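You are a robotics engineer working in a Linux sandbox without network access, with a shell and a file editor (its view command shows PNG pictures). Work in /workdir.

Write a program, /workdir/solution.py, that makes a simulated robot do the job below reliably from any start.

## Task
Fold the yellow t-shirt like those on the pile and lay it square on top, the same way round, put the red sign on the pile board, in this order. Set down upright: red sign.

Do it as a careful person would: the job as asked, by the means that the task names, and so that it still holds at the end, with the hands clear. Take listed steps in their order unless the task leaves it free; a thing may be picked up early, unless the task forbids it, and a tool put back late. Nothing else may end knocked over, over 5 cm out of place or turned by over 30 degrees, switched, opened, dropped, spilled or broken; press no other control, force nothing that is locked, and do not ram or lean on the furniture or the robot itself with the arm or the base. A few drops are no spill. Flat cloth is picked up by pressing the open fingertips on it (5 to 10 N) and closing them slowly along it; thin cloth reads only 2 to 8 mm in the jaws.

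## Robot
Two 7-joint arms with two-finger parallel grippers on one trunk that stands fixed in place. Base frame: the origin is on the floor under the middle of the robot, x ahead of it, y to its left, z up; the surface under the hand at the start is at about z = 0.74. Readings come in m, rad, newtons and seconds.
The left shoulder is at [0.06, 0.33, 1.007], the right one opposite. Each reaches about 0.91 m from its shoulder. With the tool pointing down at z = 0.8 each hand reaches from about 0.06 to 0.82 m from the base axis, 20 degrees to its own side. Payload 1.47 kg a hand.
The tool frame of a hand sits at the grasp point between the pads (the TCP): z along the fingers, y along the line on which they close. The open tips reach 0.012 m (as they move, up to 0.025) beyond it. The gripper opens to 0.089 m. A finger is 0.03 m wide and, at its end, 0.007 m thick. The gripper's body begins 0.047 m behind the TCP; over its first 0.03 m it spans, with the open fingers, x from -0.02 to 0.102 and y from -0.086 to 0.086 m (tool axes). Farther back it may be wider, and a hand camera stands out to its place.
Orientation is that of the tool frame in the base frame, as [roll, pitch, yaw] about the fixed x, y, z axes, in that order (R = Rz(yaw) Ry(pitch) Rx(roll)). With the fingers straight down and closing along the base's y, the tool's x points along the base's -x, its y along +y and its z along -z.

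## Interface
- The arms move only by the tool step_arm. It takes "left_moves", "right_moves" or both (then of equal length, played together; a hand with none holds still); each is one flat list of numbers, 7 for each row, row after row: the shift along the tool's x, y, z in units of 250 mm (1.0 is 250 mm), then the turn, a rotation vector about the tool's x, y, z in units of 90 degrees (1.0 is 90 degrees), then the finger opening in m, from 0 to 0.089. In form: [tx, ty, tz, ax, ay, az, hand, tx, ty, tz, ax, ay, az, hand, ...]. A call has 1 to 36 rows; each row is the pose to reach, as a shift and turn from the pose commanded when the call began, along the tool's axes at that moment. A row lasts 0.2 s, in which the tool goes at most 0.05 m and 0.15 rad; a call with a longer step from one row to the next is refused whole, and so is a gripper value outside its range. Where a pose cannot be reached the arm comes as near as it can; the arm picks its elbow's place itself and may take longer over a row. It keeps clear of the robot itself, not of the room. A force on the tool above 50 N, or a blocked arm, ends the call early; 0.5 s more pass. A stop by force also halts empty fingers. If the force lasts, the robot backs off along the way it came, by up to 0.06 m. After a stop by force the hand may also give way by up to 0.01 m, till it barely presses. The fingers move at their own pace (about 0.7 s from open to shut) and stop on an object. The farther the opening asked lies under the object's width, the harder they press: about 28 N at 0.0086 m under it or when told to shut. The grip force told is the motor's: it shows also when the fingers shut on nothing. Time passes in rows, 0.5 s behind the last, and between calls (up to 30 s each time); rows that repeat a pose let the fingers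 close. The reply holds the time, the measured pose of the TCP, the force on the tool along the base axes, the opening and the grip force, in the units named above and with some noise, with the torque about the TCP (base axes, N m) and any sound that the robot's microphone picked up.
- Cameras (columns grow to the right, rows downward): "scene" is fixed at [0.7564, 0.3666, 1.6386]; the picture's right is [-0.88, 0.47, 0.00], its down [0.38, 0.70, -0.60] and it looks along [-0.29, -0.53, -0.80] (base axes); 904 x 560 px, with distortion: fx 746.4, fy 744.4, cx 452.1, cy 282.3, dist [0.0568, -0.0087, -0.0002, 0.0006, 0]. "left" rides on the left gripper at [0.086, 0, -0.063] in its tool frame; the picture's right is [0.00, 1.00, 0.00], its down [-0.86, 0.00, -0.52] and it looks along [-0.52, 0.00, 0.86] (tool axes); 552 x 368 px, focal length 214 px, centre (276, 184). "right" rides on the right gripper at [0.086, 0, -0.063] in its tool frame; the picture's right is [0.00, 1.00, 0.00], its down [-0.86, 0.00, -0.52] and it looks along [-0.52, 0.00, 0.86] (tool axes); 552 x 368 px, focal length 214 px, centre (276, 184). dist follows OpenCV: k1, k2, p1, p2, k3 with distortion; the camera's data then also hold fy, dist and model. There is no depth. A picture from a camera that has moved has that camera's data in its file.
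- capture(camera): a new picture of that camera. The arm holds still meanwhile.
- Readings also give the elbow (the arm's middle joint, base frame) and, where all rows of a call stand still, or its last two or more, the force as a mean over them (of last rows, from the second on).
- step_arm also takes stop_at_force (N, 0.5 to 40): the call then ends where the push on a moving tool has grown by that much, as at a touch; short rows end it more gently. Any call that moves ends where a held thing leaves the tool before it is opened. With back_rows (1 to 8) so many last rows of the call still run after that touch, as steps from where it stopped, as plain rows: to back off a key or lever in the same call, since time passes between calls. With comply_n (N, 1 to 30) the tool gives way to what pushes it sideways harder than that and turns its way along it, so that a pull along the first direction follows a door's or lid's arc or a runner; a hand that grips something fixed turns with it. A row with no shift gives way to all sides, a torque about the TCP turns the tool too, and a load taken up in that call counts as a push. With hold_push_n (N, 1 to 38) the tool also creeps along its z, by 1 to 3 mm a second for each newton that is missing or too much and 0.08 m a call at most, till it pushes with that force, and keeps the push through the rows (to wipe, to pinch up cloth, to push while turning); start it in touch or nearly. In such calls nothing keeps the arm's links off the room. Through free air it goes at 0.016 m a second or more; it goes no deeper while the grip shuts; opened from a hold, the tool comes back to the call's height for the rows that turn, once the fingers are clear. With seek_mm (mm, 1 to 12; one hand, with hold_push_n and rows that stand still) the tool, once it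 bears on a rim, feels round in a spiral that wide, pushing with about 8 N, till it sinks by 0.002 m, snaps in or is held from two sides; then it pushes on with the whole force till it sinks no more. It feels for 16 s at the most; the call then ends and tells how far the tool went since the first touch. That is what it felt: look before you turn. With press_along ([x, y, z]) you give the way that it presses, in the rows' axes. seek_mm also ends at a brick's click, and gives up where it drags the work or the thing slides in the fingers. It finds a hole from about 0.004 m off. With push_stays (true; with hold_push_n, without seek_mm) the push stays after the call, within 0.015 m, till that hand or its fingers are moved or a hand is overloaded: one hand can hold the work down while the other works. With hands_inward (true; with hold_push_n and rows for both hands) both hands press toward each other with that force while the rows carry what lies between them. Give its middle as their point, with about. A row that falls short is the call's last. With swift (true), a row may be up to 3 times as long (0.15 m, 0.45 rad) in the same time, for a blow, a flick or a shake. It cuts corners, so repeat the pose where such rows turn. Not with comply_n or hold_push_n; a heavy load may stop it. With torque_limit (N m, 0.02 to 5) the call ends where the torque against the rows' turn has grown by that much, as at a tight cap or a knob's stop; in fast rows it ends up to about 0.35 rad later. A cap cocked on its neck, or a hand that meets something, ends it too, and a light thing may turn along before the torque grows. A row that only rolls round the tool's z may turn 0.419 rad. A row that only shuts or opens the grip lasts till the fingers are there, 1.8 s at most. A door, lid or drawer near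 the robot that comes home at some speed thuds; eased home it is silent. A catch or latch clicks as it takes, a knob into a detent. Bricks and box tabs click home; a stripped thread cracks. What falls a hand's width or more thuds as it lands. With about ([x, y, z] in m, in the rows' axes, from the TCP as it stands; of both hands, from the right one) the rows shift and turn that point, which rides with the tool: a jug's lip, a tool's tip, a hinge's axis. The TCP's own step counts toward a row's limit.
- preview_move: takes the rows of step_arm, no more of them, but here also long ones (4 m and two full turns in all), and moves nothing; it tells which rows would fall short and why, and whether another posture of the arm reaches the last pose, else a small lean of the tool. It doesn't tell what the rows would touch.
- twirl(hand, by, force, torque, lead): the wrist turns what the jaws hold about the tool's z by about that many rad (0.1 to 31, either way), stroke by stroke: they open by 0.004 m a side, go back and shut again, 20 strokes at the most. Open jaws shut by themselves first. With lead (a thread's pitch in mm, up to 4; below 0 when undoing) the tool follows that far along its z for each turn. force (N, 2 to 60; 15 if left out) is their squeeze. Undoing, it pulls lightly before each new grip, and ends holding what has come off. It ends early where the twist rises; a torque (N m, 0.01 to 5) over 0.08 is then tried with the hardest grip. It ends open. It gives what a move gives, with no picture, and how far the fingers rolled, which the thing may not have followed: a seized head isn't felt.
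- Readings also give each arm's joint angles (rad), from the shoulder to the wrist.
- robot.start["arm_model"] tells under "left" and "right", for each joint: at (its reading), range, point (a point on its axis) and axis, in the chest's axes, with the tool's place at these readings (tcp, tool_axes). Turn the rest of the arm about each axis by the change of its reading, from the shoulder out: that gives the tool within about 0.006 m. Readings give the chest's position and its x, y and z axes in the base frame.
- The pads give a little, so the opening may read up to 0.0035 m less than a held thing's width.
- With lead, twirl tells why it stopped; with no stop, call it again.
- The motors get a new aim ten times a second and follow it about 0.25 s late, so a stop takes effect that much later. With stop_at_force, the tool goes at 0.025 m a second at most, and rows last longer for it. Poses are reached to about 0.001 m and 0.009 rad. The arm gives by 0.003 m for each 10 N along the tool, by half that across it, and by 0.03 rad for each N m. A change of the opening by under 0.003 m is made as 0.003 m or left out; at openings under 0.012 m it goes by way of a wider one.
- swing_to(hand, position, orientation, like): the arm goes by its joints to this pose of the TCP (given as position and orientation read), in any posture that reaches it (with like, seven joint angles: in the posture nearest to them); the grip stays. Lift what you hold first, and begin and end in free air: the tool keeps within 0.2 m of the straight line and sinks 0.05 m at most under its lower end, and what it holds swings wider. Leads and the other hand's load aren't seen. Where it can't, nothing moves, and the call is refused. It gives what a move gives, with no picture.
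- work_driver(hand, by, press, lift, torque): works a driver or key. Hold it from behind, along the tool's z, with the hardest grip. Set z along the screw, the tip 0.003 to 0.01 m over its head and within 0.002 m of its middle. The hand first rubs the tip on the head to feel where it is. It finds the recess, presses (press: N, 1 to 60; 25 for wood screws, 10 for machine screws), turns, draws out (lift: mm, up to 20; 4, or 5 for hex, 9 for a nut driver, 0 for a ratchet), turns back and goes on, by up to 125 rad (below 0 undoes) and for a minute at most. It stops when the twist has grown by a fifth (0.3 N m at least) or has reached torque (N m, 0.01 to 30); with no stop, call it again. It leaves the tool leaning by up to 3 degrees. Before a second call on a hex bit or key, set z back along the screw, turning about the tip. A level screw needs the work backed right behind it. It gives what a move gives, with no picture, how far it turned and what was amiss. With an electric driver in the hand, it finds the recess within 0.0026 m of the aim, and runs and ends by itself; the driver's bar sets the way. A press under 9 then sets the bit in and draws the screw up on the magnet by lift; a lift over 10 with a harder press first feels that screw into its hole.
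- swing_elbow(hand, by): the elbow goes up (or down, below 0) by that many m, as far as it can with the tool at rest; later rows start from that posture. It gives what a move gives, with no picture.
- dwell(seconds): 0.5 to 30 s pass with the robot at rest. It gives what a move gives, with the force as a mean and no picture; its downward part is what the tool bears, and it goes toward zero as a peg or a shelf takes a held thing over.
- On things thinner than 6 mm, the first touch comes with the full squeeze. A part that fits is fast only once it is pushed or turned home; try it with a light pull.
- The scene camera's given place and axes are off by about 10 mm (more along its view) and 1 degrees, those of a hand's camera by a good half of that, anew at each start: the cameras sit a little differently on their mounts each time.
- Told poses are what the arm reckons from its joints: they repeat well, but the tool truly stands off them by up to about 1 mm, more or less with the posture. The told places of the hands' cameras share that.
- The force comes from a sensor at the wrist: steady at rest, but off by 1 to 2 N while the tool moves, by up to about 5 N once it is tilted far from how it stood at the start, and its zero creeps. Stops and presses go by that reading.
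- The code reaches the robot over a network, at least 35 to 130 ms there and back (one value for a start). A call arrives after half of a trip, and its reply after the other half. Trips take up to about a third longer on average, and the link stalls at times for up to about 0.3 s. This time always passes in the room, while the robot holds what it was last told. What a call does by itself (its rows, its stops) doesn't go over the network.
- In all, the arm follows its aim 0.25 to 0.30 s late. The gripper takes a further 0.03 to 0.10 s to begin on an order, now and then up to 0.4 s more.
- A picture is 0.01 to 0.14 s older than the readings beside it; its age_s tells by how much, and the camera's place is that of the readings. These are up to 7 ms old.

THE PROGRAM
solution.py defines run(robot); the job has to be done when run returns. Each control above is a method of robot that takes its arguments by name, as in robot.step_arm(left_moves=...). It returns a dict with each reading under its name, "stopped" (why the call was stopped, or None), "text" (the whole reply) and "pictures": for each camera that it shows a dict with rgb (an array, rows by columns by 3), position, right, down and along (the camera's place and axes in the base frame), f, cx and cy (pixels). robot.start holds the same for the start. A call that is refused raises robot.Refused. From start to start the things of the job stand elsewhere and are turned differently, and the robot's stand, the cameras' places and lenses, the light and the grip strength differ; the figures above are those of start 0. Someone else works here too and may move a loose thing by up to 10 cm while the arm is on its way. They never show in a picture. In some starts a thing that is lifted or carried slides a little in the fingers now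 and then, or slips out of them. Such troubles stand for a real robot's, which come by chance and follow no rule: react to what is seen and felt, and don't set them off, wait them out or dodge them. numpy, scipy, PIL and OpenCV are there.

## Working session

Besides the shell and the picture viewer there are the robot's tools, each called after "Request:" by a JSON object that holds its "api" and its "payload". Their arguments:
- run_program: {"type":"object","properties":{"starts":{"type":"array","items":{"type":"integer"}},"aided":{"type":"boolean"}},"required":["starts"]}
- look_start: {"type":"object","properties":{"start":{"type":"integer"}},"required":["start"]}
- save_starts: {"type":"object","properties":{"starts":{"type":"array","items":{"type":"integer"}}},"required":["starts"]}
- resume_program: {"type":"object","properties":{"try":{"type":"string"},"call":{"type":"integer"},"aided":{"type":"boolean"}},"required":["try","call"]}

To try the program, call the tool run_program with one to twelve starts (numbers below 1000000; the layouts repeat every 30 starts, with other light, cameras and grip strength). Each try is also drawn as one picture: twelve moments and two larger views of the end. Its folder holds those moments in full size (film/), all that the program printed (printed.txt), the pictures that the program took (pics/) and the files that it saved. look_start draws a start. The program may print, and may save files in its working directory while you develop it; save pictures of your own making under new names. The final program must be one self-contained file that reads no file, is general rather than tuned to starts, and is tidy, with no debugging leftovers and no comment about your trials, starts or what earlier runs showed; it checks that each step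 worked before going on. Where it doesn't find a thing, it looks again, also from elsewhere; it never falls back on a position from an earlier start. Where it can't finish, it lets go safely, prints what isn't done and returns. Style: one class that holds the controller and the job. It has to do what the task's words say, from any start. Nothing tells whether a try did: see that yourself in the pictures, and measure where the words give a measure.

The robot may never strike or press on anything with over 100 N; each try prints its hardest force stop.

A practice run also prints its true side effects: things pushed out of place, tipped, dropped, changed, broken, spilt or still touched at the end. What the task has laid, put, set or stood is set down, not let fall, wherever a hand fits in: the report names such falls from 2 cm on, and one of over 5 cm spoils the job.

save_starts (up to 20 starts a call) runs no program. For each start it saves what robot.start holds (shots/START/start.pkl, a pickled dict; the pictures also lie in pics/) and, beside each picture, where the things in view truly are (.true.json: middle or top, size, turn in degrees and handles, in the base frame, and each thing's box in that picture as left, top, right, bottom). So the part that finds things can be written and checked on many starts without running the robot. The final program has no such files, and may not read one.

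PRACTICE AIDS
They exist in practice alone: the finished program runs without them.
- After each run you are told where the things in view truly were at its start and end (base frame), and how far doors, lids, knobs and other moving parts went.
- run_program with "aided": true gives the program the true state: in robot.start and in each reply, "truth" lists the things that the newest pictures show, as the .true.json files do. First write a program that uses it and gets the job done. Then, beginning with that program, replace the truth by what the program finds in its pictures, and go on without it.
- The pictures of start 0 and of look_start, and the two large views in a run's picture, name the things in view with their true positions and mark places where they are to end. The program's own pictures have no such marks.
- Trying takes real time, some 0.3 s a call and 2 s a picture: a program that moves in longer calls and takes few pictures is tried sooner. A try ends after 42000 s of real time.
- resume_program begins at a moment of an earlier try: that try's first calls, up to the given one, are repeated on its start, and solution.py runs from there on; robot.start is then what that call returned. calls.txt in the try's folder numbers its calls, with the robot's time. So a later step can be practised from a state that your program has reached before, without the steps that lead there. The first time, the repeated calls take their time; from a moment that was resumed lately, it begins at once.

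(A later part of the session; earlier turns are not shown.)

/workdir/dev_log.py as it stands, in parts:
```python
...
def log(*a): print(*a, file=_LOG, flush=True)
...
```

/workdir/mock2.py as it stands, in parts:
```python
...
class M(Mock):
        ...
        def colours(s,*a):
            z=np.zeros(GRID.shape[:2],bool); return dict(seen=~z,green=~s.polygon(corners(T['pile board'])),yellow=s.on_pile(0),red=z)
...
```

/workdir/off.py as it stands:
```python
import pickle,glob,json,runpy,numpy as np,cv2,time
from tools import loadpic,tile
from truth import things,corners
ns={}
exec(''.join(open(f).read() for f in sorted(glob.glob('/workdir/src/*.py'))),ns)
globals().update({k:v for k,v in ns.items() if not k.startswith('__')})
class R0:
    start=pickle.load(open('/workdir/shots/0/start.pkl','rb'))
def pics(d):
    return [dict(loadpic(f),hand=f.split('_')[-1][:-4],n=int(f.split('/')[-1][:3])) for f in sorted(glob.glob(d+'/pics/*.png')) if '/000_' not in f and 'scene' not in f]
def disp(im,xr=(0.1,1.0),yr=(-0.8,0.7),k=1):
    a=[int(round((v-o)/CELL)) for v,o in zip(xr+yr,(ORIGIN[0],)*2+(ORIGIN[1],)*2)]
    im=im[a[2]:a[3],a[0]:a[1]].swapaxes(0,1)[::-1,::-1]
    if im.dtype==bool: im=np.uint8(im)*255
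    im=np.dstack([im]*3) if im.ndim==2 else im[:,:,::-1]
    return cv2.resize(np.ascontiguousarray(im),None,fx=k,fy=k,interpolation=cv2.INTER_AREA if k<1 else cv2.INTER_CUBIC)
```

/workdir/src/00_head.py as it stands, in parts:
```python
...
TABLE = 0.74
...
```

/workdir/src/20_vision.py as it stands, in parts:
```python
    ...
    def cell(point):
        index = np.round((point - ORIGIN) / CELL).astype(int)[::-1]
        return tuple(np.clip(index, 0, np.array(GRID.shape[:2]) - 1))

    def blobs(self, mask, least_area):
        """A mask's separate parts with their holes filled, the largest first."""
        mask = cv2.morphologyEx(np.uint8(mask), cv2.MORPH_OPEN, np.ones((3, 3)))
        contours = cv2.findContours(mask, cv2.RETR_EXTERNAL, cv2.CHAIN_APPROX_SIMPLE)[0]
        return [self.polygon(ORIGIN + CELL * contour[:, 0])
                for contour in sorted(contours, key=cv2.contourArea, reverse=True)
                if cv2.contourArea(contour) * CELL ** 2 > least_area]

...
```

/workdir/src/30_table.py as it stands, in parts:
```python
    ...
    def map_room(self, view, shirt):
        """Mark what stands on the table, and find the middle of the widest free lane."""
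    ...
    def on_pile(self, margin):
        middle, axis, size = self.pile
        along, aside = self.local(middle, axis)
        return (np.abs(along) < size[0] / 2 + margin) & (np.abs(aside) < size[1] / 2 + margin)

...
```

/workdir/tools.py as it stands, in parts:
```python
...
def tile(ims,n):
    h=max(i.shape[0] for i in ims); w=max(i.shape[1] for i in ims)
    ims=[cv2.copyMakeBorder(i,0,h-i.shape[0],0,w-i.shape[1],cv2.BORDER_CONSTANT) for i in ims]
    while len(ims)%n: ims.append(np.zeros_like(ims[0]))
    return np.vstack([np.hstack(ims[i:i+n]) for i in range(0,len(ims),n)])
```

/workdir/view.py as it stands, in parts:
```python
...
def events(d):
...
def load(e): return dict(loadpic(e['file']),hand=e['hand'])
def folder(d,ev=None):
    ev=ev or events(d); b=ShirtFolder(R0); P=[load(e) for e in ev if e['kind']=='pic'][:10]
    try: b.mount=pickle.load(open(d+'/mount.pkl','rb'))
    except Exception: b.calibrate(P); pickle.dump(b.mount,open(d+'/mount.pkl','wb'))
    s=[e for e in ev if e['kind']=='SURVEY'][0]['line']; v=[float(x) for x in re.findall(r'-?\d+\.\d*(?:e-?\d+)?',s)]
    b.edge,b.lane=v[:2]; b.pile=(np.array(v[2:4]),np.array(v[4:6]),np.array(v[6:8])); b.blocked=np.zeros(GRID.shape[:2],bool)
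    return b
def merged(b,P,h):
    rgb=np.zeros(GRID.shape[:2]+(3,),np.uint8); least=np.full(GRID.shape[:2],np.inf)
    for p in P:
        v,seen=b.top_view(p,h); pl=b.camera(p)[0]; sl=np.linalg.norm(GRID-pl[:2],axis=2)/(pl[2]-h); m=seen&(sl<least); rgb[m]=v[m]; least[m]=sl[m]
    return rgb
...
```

View /workdir/v/a.png

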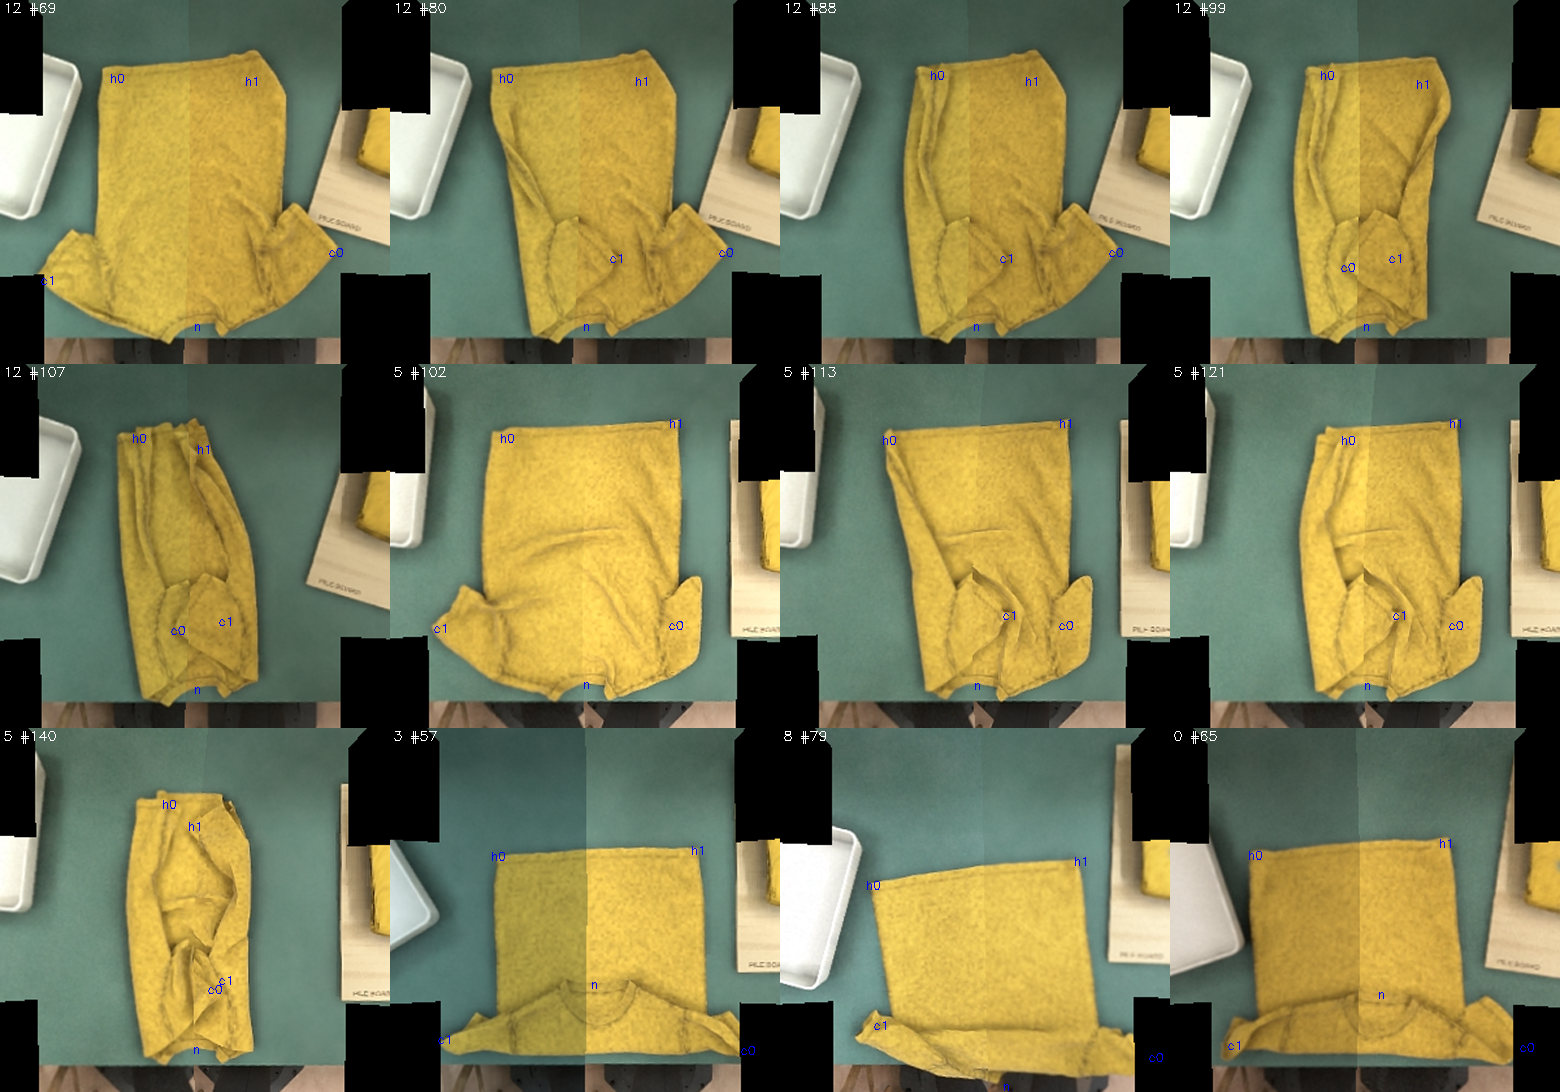

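```bash
cd /workdir && grep -v "pic " runs/008_start12/log.txt | sed -e 's/ q=\[[^]]*\]//g' -e 's/ g=[0-9.]*//g' | cut -c1-200 | sed -n '9,200p'
```

```text
SURVEY 0.39 0.09799999999999998 (array([ 0.73613518, -0.24681085]), array([ 0.95577908, -0.29408561]), array([0.21659422, 0.18527406]))
#20 t=29.8 real=2 n=8 | l [0.55, 0.478, 1.055] w=0.0888 f=[0.2, 0.0, 0.4] | r [0.71, -0.304, 1.012] w=0.0888 f=[0.0, -0.2, 0.2]
#21 t=31.5 real=2 n=5 | r [0.509, -0.367, 1.023] w=0.0888 f=[0.2, -0.2, 0.4]
#23 t=34.0 real=2 n=8 | r [0.444, -0.188, 0.834] w=0.0703 f=[0.1, 0.0, 0.5]
#25 t=37.1 real=2 n=2 | r [0.444, -0.188, 0.778] w=0.0703 f=[0.1, -0.2, 0.4]
#26 t=39.0 real=2 n=2 | r [0.444, -0.188, 0.778] w=0.0261 f=[0.0, -0.1, 0.9]
#27 t=41.9 real=4 n=11 | r [0.461, -0.402, 0.802] w=0.0261 f=[0.3, 0.0, 0.2]
#28 t=44.0 real=3 n=1 | r [0.461, -0.402, 0.778] w=0.0261 f=[-0.2, 0.4, 1.5]
      TEXT stopped in row 1 (right hand): the force on the tool changed by as much as was asked; the commanded pose now lies on the row's line, as far along as the tool got
#29 t=46.5 real=2 n=8 | r [0.461, -0.401, 0.915] w=0.0888 f=[0.1, -0.1, 0.2]
#31 t=49.2 real=2 n=9 | l [0.61, 0.277, 1.064] w=0.0888 f=[0.1, -0.1, 0.2] | r [0.611, -0.081, 1.064] w=0.0888 f=[0.6, 0.9, 0.3]
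LOOK area 0.0273 star False lane 0.1
#34 t=58.1 real=153 n=10 | l [0.612, 0.127, 0.81] w=0.0073 f=[0.0, 0.0, 0.5] | r [0.55, -0.28, 1.054] w=0.0888 f=[0.3, 0.0, 0.4]
#35 t=64.2 real=107 n=27 | l [0.459, 0.1, 0.815] w=0.0059 f=[-0.1, 0.0, 0.6]
#37 t=66.4 real=40 n=5 | l [0.46, 0.101, 0.935] w=0.03 f=[0.3, 0.1, -0.1]
#38 t=68.3 real=13 n=6 | l [0.611, 0.278, 1.063] w=0.0884 f=[0.1, -0.1, 0.1] | r [0.611, -0.078, 1.065] w=0.0888 f=[0.2, 0.3, 0.0]
LOOK area 0.0242 star True lane 0.1
#41 t=72.6 real=17 n=17 | l [0.54, 0.055, 0.769] w=0.0505 f=[0.2, -0.3, 0.4] | r [0.549, -0.28, 1.054] w=0.0888 f=[0.1, 0.4, 0.2]
#42 t=76.9 real=76 n=8 | l [0.541, 0.055, 0.767] w=0.004 f=[-0.1, -0.8, 7.5]
PINCH {'left': [0.539, 0.056, 0.319, 0.948]} True
#43 t=83.8 real=111 n=31 | l [0.328, 0.22, 0.98] w=0.0036 f=[0.2, 0.4, -0.4]
#44 t=85.7 real=30 n=6 | r [0.59, -0.059, 1.024] w=0.0888 f=[0.3, 0.3, 0.1]
#46 t=90.0 real=63 n=16 | r [0.628, 0.17, 0.773] w=0.0502 f=[-0.2, 0.3, -0.1]
#47 t=94.7 real=85 n=8 | r [0.631, 0.173, 0.769] w=0.0036 f=[-0.7, 0.4, 7.4]
PINCH {'right': [0.628, 0.17, -0.448, 0.894]} True
#48 t=98.3 real=75 n=14 | l [0.641, 0.316, 1.142] w=0.0036 f=[0.0, -1.5, -0.6] | r [0.641, -0.115, 1.138] w=0.0036 f=[0.2, 2.4, -0.4]
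#49 t=100.1 real=42 n=9 | l [0.64, 0.334, 1.143] w=0.0036 f=[0.1, -2.9, 0.0] | r [0.641, -0.132, 1.139] w=0.0036 f=[0.4, 3.1, 0.0]
      TEXT stopped in row 3 (left hand): the force on the tool changed by as much as was asked; the commanded pose now lies on the row's line, as far along as the tool got
#53 t=105.1 real=133 n=20 | l [0.441, 0.33, 0.783] w=0.0036 f=[0.4, -2.0, 0.7] | r [0.439, -0.128, 0.784] w=0.0036 f=[0.1, 2.6, 0.2]
#55 t=107.6 real=48 n=6 | l [0.401, 0.33, 0.902] w=0.0297 f=[0.0, -0.2, -0.2] | r [0.399, -0.128, 0.904] w=0.0297 f=[-0.1, 0.5, 0.1]
#56 t=109.6 real=8 n=6 | l [0.61, 0.279, 1.064] w=0.0888 f=[-0.1, 0.3, 0.1] | r [0.611, -0.08, 1.063] w=0.0888 f=[0.1, 0.8, 0.0]
LOOK area 0.0903 star False lane 0.1
DIAG (array([0.61634102, 0.21560132, 3.77418585]), np.float64(0.0319967598217902))
#59 t=113.6 real=9 n=15 | l [0.497, 0.282, 0.774] w=0.0396 f=[0.4, 0.2, -0.4] | r [0.657, 0.084, 0.775] w=0.0399 f=[0.1, 0.4, 0.3]
#60 t=115.9 real=45 n=8 | l [0.49, 0.265, 0.77] w=0.0033 f=[1.0, 1.2, 6.5] | r [0.638, 0.084, 0.77] w=0.002 f=[1.6, 0.3, 5.3]
PINCH {'right': [0.636, 0.081, 0.976, 0.218], 'left': [0.488, 0.264, 0.501, 0.865]} True
#61 t=119.2 real=70 n=13 | l [0.683, 0.223, 1.065] w=0.0033 f=[0.3, -0.3, -0.5] | r [0.68, -0.023, 1.065] w=0.002 f=[0.1, 0.2, -0.2]
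#65 t=124.6 real=125 n=22 | l [0.439, 0.225, 0.781] w=0.0026 f=[0.2, -0.4, -0.1] | r [0.439, -0.023, 0.78] w=0.002 f=[0.1, 0.6, 0.0]
#67 t=127.0 real=37 n=6 | l [0.399, 0.226, 0.9] w=0.03 f=[0.1, -0.3, -0.3] | r [0.4, -0.023, 0.901] w=0.0304 f=[0.1, 0.7, 0.3]
#68 t=129.1 real=2 n=7 | l [0.611, 0.278, 1.063] w=0.0888 f=[0.2, -0.2, -0.4] | r [0.61, -0.078, 1.063] w=0.0888 f=[-0.1, 0.8, 0.3]
LOOK area 0.1295 star False lane 0.1
FLAT (array([0.38054639, 0.08537274, 0.09195189]), np.float64(0.10405730871364169))
#71 t=130.3 real=1 n=1 | l [0.61, 0.278, 1.064] w=0.0888 f=[-0.1, -0.1, -0.3] | r [0.611, -0.079, 1.064] w=0.0888 f=[-0.2, 0.3, 0.6]
LOOK area 0.1298 star False lane 0.1
#74 t=135.1 real=12 n=19 | l [0.486, 0.329, 0.772] w=0.0399 f=[0.2, -0.1, -0.2] | r [0.55, -0.28, 1.055] w=0.0888 f=[0.3, 0.6, 0.1]
#75 t=137.3 real=51 n=8 | l [0.491, 0.308, 0.767] w=0.0026 f=[-1.0, 1.6, 8.2]
PINCH {'left': [0.489, 0.308, -0.092, 0.996]} True
#76 t=140.2 real=55 n=10 | l [0.512, 0.065, 0.778] w=0.0026 f=[0.0, -0.3, -0.2]
#78 t=142.4 real=28 n=6 | l [0.515, 0.026, 0.898] w=0.0297 f=[0.1, -0.3, -0.3]
#79 t=145.9 real=3 n=14 | l [0.611, 0.278, 1.063] w=0.0888 f=[0.1, -0.7, -0.5] | r [0.611, -0.079, 1.063] w=0.0888 f=[0.2, 0.7, 0.2]
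LOOK area 0.1083 star False lane 0.1
#82 t=150.6 real=10 n=19 | l [0.785, 0.231, 0.773] w=0.0396 f=[0.3, -0.3, 0.0] | r [0.549, -0.28, 1.054] w=0.0888 f=[0.3, 0.5, 0.3]
#83 t=152.9 real=45 n=8 | l [0.79, 0.211, 0.77] w=0.0023 f=[-0.2, 1.0, 6.7]
PINCH {'left': [0.788, 0.211, -0.092, 0.996]} True
#84 t=154.8 real=41 n=6 | l [0.791, 0.166, 0.779] w=0.0023 f=[0.0, -0.1, 0.3]
#86 t=158.0 real=46 n=7 | l [0.792, 0.127, 0.896] w=0.0304 f=[0.0, -0.2, -0.2]
#87 t=162.3 real=4 n=14 | l [0.61, 0.278, 1.064] w=0.0888 f=[0.1, -0.3, -0.4] | r [0.61, -0.079, 1.064] w=0.0888 f=[-0.1, 0.4, 0.5]
LOOK area 0.1024 star False lane 0.1
#90 t=163.5 real=1 n=1 | l [0.61, 0.279, 1.064] w=0.0888 f=[0.0, -0.3, -0.3] | r [0.61, -0.078, 1.064] w=0.0888 f=[0.4, 0.3, 0.3]
LOOK area 0.1024 star False lane 0.1
#93 t=168.3 real=8 n=19 | l [0.551, 0.481, 1.055] w=0.0888 f=[0.1, -0.3, -0.4] | r [0.526, -0.112, 0.772] w=0.0396 f=[-0.1, 0.6, 0.4]
#94 t=170.6 real=35 n=8 | r [0.526, -0.093, 0.767] w=0.0026 f=[0.6, -1.4, 6.1]
PINCH {'right': [0.525, -0.092, 0.092, -0.996]} True
#95 t=173.0 real=48 n=8 | r [0.507, 0.107, 0.778] w=0.0026 f=[0.2, 0.1, 0.3]
#97 t=175.4 real=37 n=6 | r [0.504, 0.146, 0.898] w=0.0297 f=[0.2, 0.5, 0.2]
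#98 t=179.8 real=4 n=14 | l [0.609, 0.279, 1.063] w=0.0888 f=[0.1, -0.3, -0.3] | r [0.61, -0.079, 1.063] w=0.0884 f=[-0.1, 0.4, 0.3]
LOOK area 0.083 star False lane 0.1
#101 t=184.9 real=11 n=21 | l [0.55, 0.48, 1.055] w=0.0888 f=[0.0, -0.4, -0.3] | r [0.804, -0.006, 0.776] w=0.0396 f=[0.0, 0.1, 0.6]
#102 t=187.2 real=38 n=8 | r [0.809, 0.013, 0.77] w=0.0036 f=[-0.1, -0.4, 5.0]
PINCH {'right': [0.806, 0.015, 0.092, -0.996]} True
#103 t=189.1 real=31 n=6 | r [0.799, 0.077, 0.778] w=0.0036 f=[0.2, 0.7, 1.0]
#105 t=192.3 real=31 n=7 | r [0.794, 0.113, 0.894] w=0.0304 f=[-0.4, 1.0, 0.2]
#106 t=197.2 real=4 n=17 | l [0.61, 0.278, 1.063] w=0.0888 f=[-0.1, -0.3, -0.4] | r [0.611, -0.079, 1.064] w=0.0888 f=[0.2, 0.5, 0.5]
LOOK area 0.073 star False lane 0.1
#109 t=198.4 real=1 n=1 | l [0.61, 0.278, 1.063] w=0.0888 f=[0.1, -0.1, -0.4] | r [0.611, -0.079, 1.064] w=0.0888 f=[0.1, 0.6, 0.3]
LOOK area 0.073 star False lane 0.1
#112 t=203.6 real=9 n=21 | l [0.783, 0.208, 0.777] w=0.0396 f=[0.3, -0.3, -0.1] | r [0.802, 0.092, 0.778] w=0.0396 f=[0.3, 0.2, 1.1]
Traceback (most recent call last):
  File "solution.py", line 860, in run
    try: job(b, STARTS[tuple(robot.start["left_position"][:2])])
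         ~~~^^^^^^^^^^^^^^^^^^^^^^^^^^^^^^^^^^^^^^^^^^^^^^^^^^^^
  File "solution.py", line 854, in job
    b.fold_half(collar, axis)
    ~~~~~~~~~~~^^^^^^^^^^^^^^
  File "solution.py", line 732, in fold_half
    if self.pinch(spots, tilt=20, facing=30, layers=0.006):
       ~~~~~~~~~~^^^^^^^^^^^^^^^^^^^^^^^^^^^^^^^^^^^^^^^^^
  File "solution.py", line 827, in pinch
    r = super().pinch(spots, *a, **k); log("PINCH", {h: np.round(np.r_[s], 3).tolist() for h, s in spots.items()}, r); return r
  File "solution.py", line 513, in pinch
    self.move({hand: self.aim() for hand in spots} | {"rows": 2}, closed | {"rows": 5}, closed,
    ~~~~~~~~~^^^^^^^^^^^^^^^^^^^^^^^^^^^^^^^^^^^^^^^^^^^^^^^^^^^^^^^^^^^^^^^^^^^^^^^^^^^^^^^^^^
  File "solution.py", line 158, in move
    raise RuntimeError("the hands would meet")
RuntimeError: the hands would meet
```

```bash
cd /workdir && for n in 0 3 6 8 12 18 19 21 24 29 5 11; do echo -n "$n: "; grep -B1 -E "TEXT stopped in row [2-9] .*force" runs/008_start$n/log.txt | grep '^#' | python -c "
import sys,re
for l in sys.stdin:
    p=re.findall(r'[lr] \[([^\]]*)\]',l); y=[float(x.split(',')[1]) for x in p]; print(round(y[0]-y[1],3),end=' ')
print()"; done; grep -B4 "joint 7" runs/008_start18/log.txt | cut -c1-330; grep -A7 -B1 "held thing" runs/008_start29/log.txt | sed -e 's/ q=\[[^]]*\]//g' | cut -c1-150
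cat > a.py <<'E'
from view import *
ims=[]
for n in (3,8,0,24):
    d=f'runs/008_start{n}'; ev=events(d); b=folder(d,ev); P=[load(e) for e in ev if e['kind']=='pic'][:10]
    v=b.colours(P,TABLE); yellow=b.blobs(v['yellow'],0.015); loose=np.any([y for y in yellow if not (y&b.on_pile(0)).any()],axis=0); b.map_room(v,loose)
    im=merged(b,P,TABLE); ims.append(disp(im,k=0.8)); im[b.blocked]=(120,120,255); im[b.cell(np.array([0.5,b.lane]))[0]]=255; ims.append(disp(im,k=0.8))
cv2.imwrite('v/a.png',tile(ims[:4],2))
E
python a.py
```

```text
0: 0.415 0.525 
3: 0.455 0.495 
6: 0.43 0.408 
8: 0.437 0.441 
12: 0.466 
18: 0.358 0.344 
19: 0.407 0.459 
21: 0.307 
24: 0.442 0.378 
29: 
5: 0.444 0.437 
11: 0.387 
#92 t=182.8 real=14 n=17 | l [0.379, 0.192, 0.773] w=0.0348 g=0.1 f=[1.1, 0.7, -0.9] q=[0.0, 0.0, 0.6, 2.9, 0.6, -0.2, -0.4] | r [0.568, 0.028, 0.774] w=0.0348 g=0.0 f=[-0.5, -0.1, 0.2] q=[0.5, 0.7, 0.1, 1.6, 0.4, 0.8, -1.8]
#93 t=185.3 real=39 n=8 | l [0.376, 0.174, 0.77] w=0.0032 g=25.8 f=[-0.3, 1.3, 10.1] q=[0.2, 0.1, 0.5, 2.9, 0.8, -0.2, -0.5] | r [0.551, 0.026, 0.77] w=0.0024 g=25.7 f=[0.9, 0.5, 6.3] q=[0.5, 0.7, 0.1, 1.7, 0.4, 0.8, -1.8]
PINCH {'right': [0.55, 0.024, 0.921, 0.391], 'left': [0.374, 0.174, 0.336, 0.942]} True
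#94 t=189.4 real=58 n=15 | l [0.521, 0.156, 1.003] w=0.0032 g=25.6 f=[0.8, 1.5, -1.1] q=[-0.6, 1.5, 2.2, 1.9, 1.6, -1.6, -3.1] | r [0.572, -0.067, 1.015] w=0.0024 g=25.7 f=[-0.6, 0.0, 1.2] q=[0.3, 0.1, 0.0, 2.0, 0.6, 0.8, -1.7]
      TEXT left hand out of reach, approached as far as the arm can: row 12 (row 12: joint 7 at its end (1 is at the shoulder); short by 0.017 m and 0.07 rad)
#27 t=39.5 real=3 n=12 | r [0.358, -0.443, 0.802] w=0.0 g=22.7 f=[0.2, -0.1, 0.2]
      TEXT stopped in row 12 (right hand): the held thing left the tool; the commanded pose is now the measured one
#28 t=41.3 real=1 n=1 | r [0.358, -0.443, 0.773] w=0.0 g=23.0 f=[-0.1, -0.5, 0.0]
#29 t=44.1 real=2 n=8 | r [0.357, -0.443, 0.916] w=0.0888 g=0.0 f=[0.1, 0.1, 0.0]
#30 pic right ([[0.46, 0.076, 0.742], [0.501, 0.081, 0.741], [0.556, -0.016, 0.741], [0.473, 0.158, 0.741]], [0.612, 0.075, 0.741], 0.21, 0.861)
#31 t=44.9 real=1 n=1 | l [0.45, 0.438, 1.055] w=0.0888 g=0.0 f=[0.1, -0.1, 0.4] | r [0.357, -0.443, 0.955] w=0.0888 g=0.0 f=[0.1, 0.1, 0.0]
#32 t=46.1 real=1 n=3 | r [0.41, -0.367, 1.024] w=0.0888 g=0.0 f=[0.2, -0.2, 0.1]
#33 pic right ([[0.46, 0.076, 0.742], [0.501, 0.081, 0.741], [0.556, -0.016, 0.741], [0.473, 0.158, 0.741]], [0.612, 0.075, 0.741], 0.21, 0.861)
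#34 t=48.0 real=1 n=6 | r [0.353, -0.377, 0.835] w=0.0704 g=0.0 f=[-0.1, -0.2, 0.2]
```

View /workdir/v/a.png

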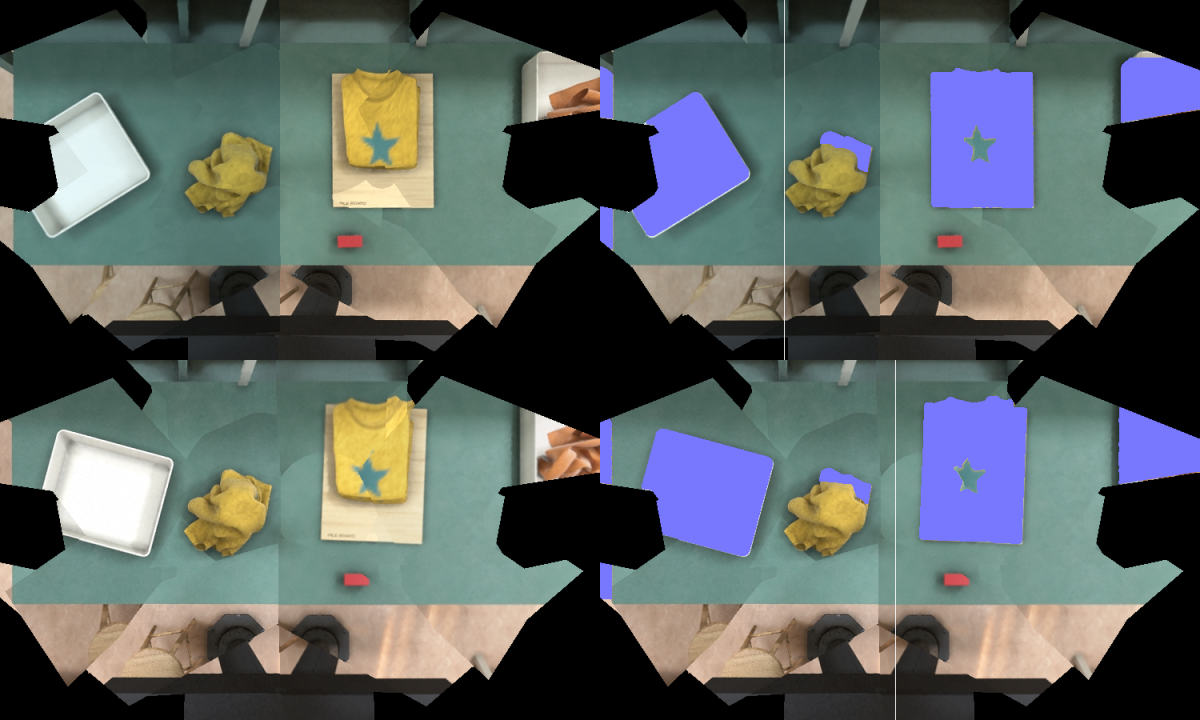

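```bash
cd /workdir && cat > q.py <<'E'
import re,sys,glob,numpy as np
rows=[]
for f in sorted(glob.glob(f'runs/{sys.argv[1]}_start*/log.txt')):
    for l in open(f):
        for m in re.finditer(r'\| (\w) (\[[^\]]*\]) w=(\S+) .*?q=(\[[^\]]*\])',l):
            q=eval(m[4]); rows.append((f.split('/')[1][9:],l.split()[0],m[1],m[2],m[3],q))
bad=[r for r in rows if r[5][5]<0.25 or abs(r[5][4])>1.5 or abs(r[5][6])>2.8 or r[5][3]>2.85 or r[5][5]>2.0]
print(len(rows),len(bad))
for r in bad[:int(sys.argv[2])]: print(*r)
E
python q.py 008 45; python - <<'E'
import pickle
s=pickle.load(open('/workdir/shots/0/start.pkl','rb'))
print([j['range'] for j in s['arm_model']['left']['joints']] if 'joints' in s['arm_model']['left'] else s['arm_model']['left'])
E
grep -A12 "^LOOK" runs/008_start0/log.txt | grep -B1 -A3 "TEXT stopped in row [35]" | sed -e 's/ q=\[[^]]*\]//g' | cut -c1-170
```

```text
1195 72
0 #100 l [0.46, 0.215, 0.773] 0.0395 [0.3, 0.2, 0.1, 2.7, 0.9, -0.0, -0.8]
0 #101 l [0.457, 0.196, 0.77] 0.0023 [0.4, 0.2, 0.1, 2.6, 0.8, -0.1, -0.8]
0 #123 l [0.744, 0.159, 0.772] 0.0395 [0.4, 1.1, -0.3, 0.9, 0.3, 1.1, -2.9]
11 #25 r [0.344, -0.271, 0.778] 0.0695 [-0.4, -0.2, 0.7, 2.9, 0.3, 0.5, -1.9]
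11 #26 r [0.344, -0.271, 0.778] 0.026 [-0.4, -0.2, 0.7, 2.9, 0.3, 0.5, -1.9]
11 #79 l [0.338, 0.258, 0.783] 0.0041 [0.5, -0.2, -0.5, 2.9, 0.7, 0.5, -2.2]
11 #81 l [0.297, 0.26, 0.903] 0.0299 [0.2, -0.8, -0.2, 2.9, 0.3, 1.0, -1.7]
12 #59 l [0.497, 0.282, 0.774] 0.0396 [0.2, 0.2, -0.0, 2.5, 1.0, 0.1, -1.3]
12 #60 l [0.49, 0.265, 0.77] 0.0033 [0.2, 0.2, 0.0, 2.5, 1.1, 0.1, -1.3]
12 #65 r [0.439, -0.023, 0.78] 0.002 [-0.6, 0.7, 1.1, 2.4, -0.3, 0.1, -1.1]
12 #74 l [0.486, 0.329, 0.772] 0.0399 [0.1, 0.2, -0.1, 2.4, 0.0, 0.5, -3.1]
12 #75 l [0.491, 0.308, 0.767] 0.0026 [0.1, 0.3, -0.1, 2.4, 0.0, 0.5, -3.0]
12 #82 l [0.785, 0.231, 0.773] 0.0396 [0.2, 1.1, -0.0, 1.0, -0.0, 1.0, -2.9]
12 #83 l [0.79, 0.211, 0.77] 0.0023 [0.2, 1.1, -0.0, 0.9, -0.0, 1.0, -2.9]
12 #112 l [0.783, 0.208, 0.777] 0.0396 [-0.0, 0.9, 0.2, 1.3, -0.1, 0.6, -3.0]
18 #53 l [0.338, 0.202, 0.782] 0.0032 [0.4, -0.1, -0.1, 2.9, 1.0, 0.5, -2.2]
18 #55 l [0.298, 0.202, 0.902] 0.0295 [0.2, -0.8, -0.0, 2.9, 0.5, 0.9, -1.7]
18 #86 l [0.34, 0.2, 0.783] 0.0048 [0.7, -0.2, -0.4, 2.9, 0.9, 0.4, -2.1]
18 #88 l [0.298, 0.201, 0.902] 0.03 [0.4, -0.8, -0.2, 2.9, 0.4, 0.9, -1.5]
18 #88 r [0.3, -0.144, 0.902] 0.0295 [0.5, -0.7, -0.0, 2.9, 0.5, 0.8, -1.5]
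18 #92 l [0.379, 0.192, 0.773] 0.0348 [0.0, 0.0, 0.6, 2.9, 0.6, -0.2, -0.4]
18 #93 l [0.376, 0.174, 0.77] 0.0032 [0.2, 0.1, 0.5, 2.9, 0.8, -0.2, -0.5]
18 #94 l [0.521, 0.156, 1.003] 0.0032 [-0.6, 1.5, 2.2, 1.9, 1.6, -1.6, -3.1]
19 #53 l [0.34, 0.253, 0.782] 0.004 [0.3, -0.2, -0.3, 2.9, 0.8, 0.6, -2.2]
19 #55 l [0.3, 0.253, 0.902] 0.0299 [0.1, -0.8, -0.1, 2.9, 0.4, 1.0, -1.8]
19 #86 l [0.338, 0.281, 0.784] 0.004 [0.6, -0.2, -0.6, 2.9, 0.6, 0.5, -2.2]
19 #88 l [0.299, 0.282, 0.903] 0.0299 [0.2, -0.8, -0.4, 2.9, 0.2, 1.0, -1.7]
19 #88 r [0.302, -0.168, 0.902] 0.0297 [0.3, -0.7, 0.0, 2.9, 0.5, 0.9, -1.6]
19 #92 l [0.418, 0.232, 0.773] 0.0396 [0.7, 0.1, -0.3, 2.7, 1.5, 0.0, -1.5]
19 #93 l [0.412, 0.214, 0.77] 0.0024 [0.8, 0.1, -0.2, 2.7, 1.6, -0.0, -1.5]
19 #98 r [0.339, -0.039, 0.781] 0.002 [0.3, 0.1, 0.4, 2.6, 1.6, 0.4, -2.3]
19 #100 l [0.297, 0.153, 0.902] 0.0304 [0.5, -0.7, -0.3, 2.9, 0.6, 0.8, -1.7]
19 #107 l [0.413, 0.267, 0.772] 0.0405 [0.6, 0.1, -0.4, 2.7, 0.0, 0.4, -3.0]
19 #108 l [0.415, 0.246, 0.767] 0.0035 [0.6, 0.1, -0.3, 2.6, 0.1, 0.4, -2.9]
19 #115 l [0.708, 0.198, 0.772] 0.04 [0.3, 0.9, -0.2, 1.3, 0.2, 1.0, -3.0]
19 #116 l [0.711, 0.178, 0.766] 0.0029 [0.4, 0.9, -0.2, 1.3, 0.2, 1.0, -3.0]
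19 #117 l [0.711, 0.115, 0.775] 0.0029 [0.4, 1.0, -0.2, 1.1, 0.2, 1.1, -2.9]
21 #79 l [0.34, 0.206, 0.785] 0.0032 [0.6, -0.2, -0.4, 2.9, 0.9, 0.5, -2.1]
21 #81 l [0.298, 0.208, 0.903] 0.0296 [0.3, -0.8, -0.1, 2.9, 0.4, 0.9, -1.6]
24 #59 l [0.462, 0.316, 0.774] 0.0405 [0.1, 0.1, 0.1, 2.6, 1.1, 0.1, -1.4]
24 #60 l [0.457, 0.297, 0.77] 0.0021 [0.1, 0.1, 0.1, 2.6, 1.2, 0.1, -1.4]
24 #90 l [0.339, 0.309, 0.782] 0.004 [0.5, -0.2, -0.7, 2.9, 0.6, 0.6, -2.2]
24 #92 l [0.298, 0.31, 0.902] 0.03 [0.2, -0.8, -0.4, 2.9, 0.1, 1.1, -1.8]
29 #36 r [0.353, -0.377, 0.778] 0.0704 [-0.8, -0.2, 0.7, 2.9, 0.3, 0.4, -1.9]
29 #37 r [0.354, -0.377, 0.778] 0.026 [-0.8, -0.2, 0.7, 2.9, 0.3, 0.4, -1.9]
{'at': [0.48049, -0.06667, 0.0562, 1.98601, 0.00332, 1.2226, -2.60595], 'range': [[-3.05433, 3.05433], [-2.02458, 2.05949], [-3.05433, 3.05433], [-0.05236, 3.15905], [-3.05433, 3.05433], [-1.65806, 3.10669], [-3.05433, 3.05433]], 'point': [[0.06, 0.33, 0.0], [0.06, 0.33, 0.0], [0.0427, 0.339, 0.2923], [0.0877, 0.3122, 0.2958], [0.3872, 0.1343, 0.2517], [0.3872, 0.1343, 0.2517], [0.4526, 0.0956, 0.1547]], 'axis': [[0.0, 0.0, -1.0], [0.4622, 0.8868, 0.0], [0.0591, -0.0308, -0.9978], [0.5111, 0.8595, 0.0037], [-0.8085, 0.4792, 0.3416], [0.5101, 0.8601, 0.0006], [0.0001, -0.0007, 1.0]], 'slides': [False, False, False, False, False, False, False], 'tcp': [0.4526, 0.0958, 0.0049], 'tool_axes': [[-1.0, -0.0004, 0.0001], [-0.0004, 1.0, 0.0007], [-0.0001, 0.0007, -1.0]]}
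#57 t=106.3 real=43 n=11 | l [0.591, 0.228, 1.142] w=0.0046 g=28.0 f=[-0.1, -4.0, 0.0] | r [0.588, -0.187, 1.14] w=0.0046 g=27.9 f=[0.2, 3.5, 0.4]
      TEXT stopped in row 3 (right hand): the force on the tool changed by as much as was asked; the commanded pose now lies on the row's line, as far along as the tool g
--
LOOK area 0.1093 star False lane 0.02
DIAG (array([0.63602903, 0.15496315, 3.76603116]), np.float64(0.19191176470588237))
--
#90 t=184.0 real=37 n=8 | l [0.59, 0.283, 1.142] w=0.0046 g=20.1 f=[-0.2, -2.4, 0.2] | r [0.59, -0.242, 1.141] w=0.0042 g=28.0 f=[0.2, 2.1, 0.0]
      TEXT stopped in row 5 (right hand): the force on the tool changed by as much as was asked; the commanded pose now lies on the row's line, as far along as the tool g
--
LOOK area 0.0859 star False lane 0.02
DIAG (array([0.55394213, 0.16523087, 3.90987595]), np.float64(0.03615279672578444))
```

```bash
cd /workdir && for n in 0 3 6 8 12 18 19 21 24 5 11; do grep -B2 -E "TEXT stopped in row [2-9] .*force" runs/008_start$n/log.txt | grep '^#' | python -c "
import sys,re
print($n,end=': ')
for l in sys.stdin:
    p=re.findall(r'[lr] \[([^\]]*)\]',l); y=[float(x.split(',')[1]) for x in p]; f=[float(x.split(',')[1]) for x in re.findall(r'f=\[([^\]]*)\]',l)]; print('(%.3f %.1f %s)'%(y[0]-y[1],(f[1]-f[0])/2,re.findall(r'w=(\S+)',l)),end=' ')
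print()"; done
python view.py scene 008 c=4 k=0.55 12:60-67 5:92-100 19:92-100 0:100-108
```

```text
0: (0.398 2.5 ['0.0049', '0.0046']) (0.415 3.8 ['0.0046', '0.0046']) (0.446 0.2 ['0.0046', '0.0042']) (0.525 2.2 ['0.0046', '0.0042']) 
3: (0.436 1.3 ['0.0041', '0.0044']) (0.455 2.9 ['0.0041', '0.0044']) (0.460 0.9 ['0.0041', '0.0037']) (0.495 2.4 ['0.0041', '0.0037']) 
6: (0.380 0.5 ['0.0039', '0.0036']) (0.430 2.3 ['0.0039', '0.0036']) (0.382 1.1 ['0.0039', '0.0045']) (0.408 2.1 ['0.0039', '0.0045']) 
8: (0.436 6.2 ['0.0035', '0.0053']) (0.437 5.8 ['0.0035', '0.0053']) (0.399 1.2 ['0.0035', '0.004']) (0.441 2.8 ['0.0035', '0.004']) 
12: (0.431 1.9 ['0.0036', '0.0036']) (0.466 3.0 ['0.0036', '0.0036']) 
18: (0.344 2.4 ['0.0036', '0.0036']) (0.358 1.9 ['0.0036', '0.0036']) (0.334 4.0 ['0.0048', '0.0067']) (0.344 4.4 ['0.0048', '0.0067']) 
19: (0.364 0.6 ['0.0044', '0.0035']) (0.407 1.8 ['0.0044', '0.0035']) (0.421 1.1 ['0.004', '0.004']) (0.459 2.8 ['0.004', '0.004']) 
21: (0.309 8.4 ['0.0032', '0.004']) (0.307 7.3 ['0.0032', '0.004']) 
24: (0.359 0.2 ['0.0036', '0.0044']) (0.442 2.0 ['0.0036', '0.0044']) (0.354 0.7 ['0.0044', '0.0051']) (0.378 1.8 ['0.0044', '0.0051']) 
5: (0.365 0.5 ['0.0036', '0.0031']) (0.444 2.2 ['0.0036', '0.0031']) (0.371 0.6 ['0.0045', '0.0028']) (0.437 2.5 ['0.0045', '0.0028']) 
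11: (0.320 0.6 ['0.0041', '0.0027']) (0.387 2.2 ['0.0041', '0.0027']) 
```

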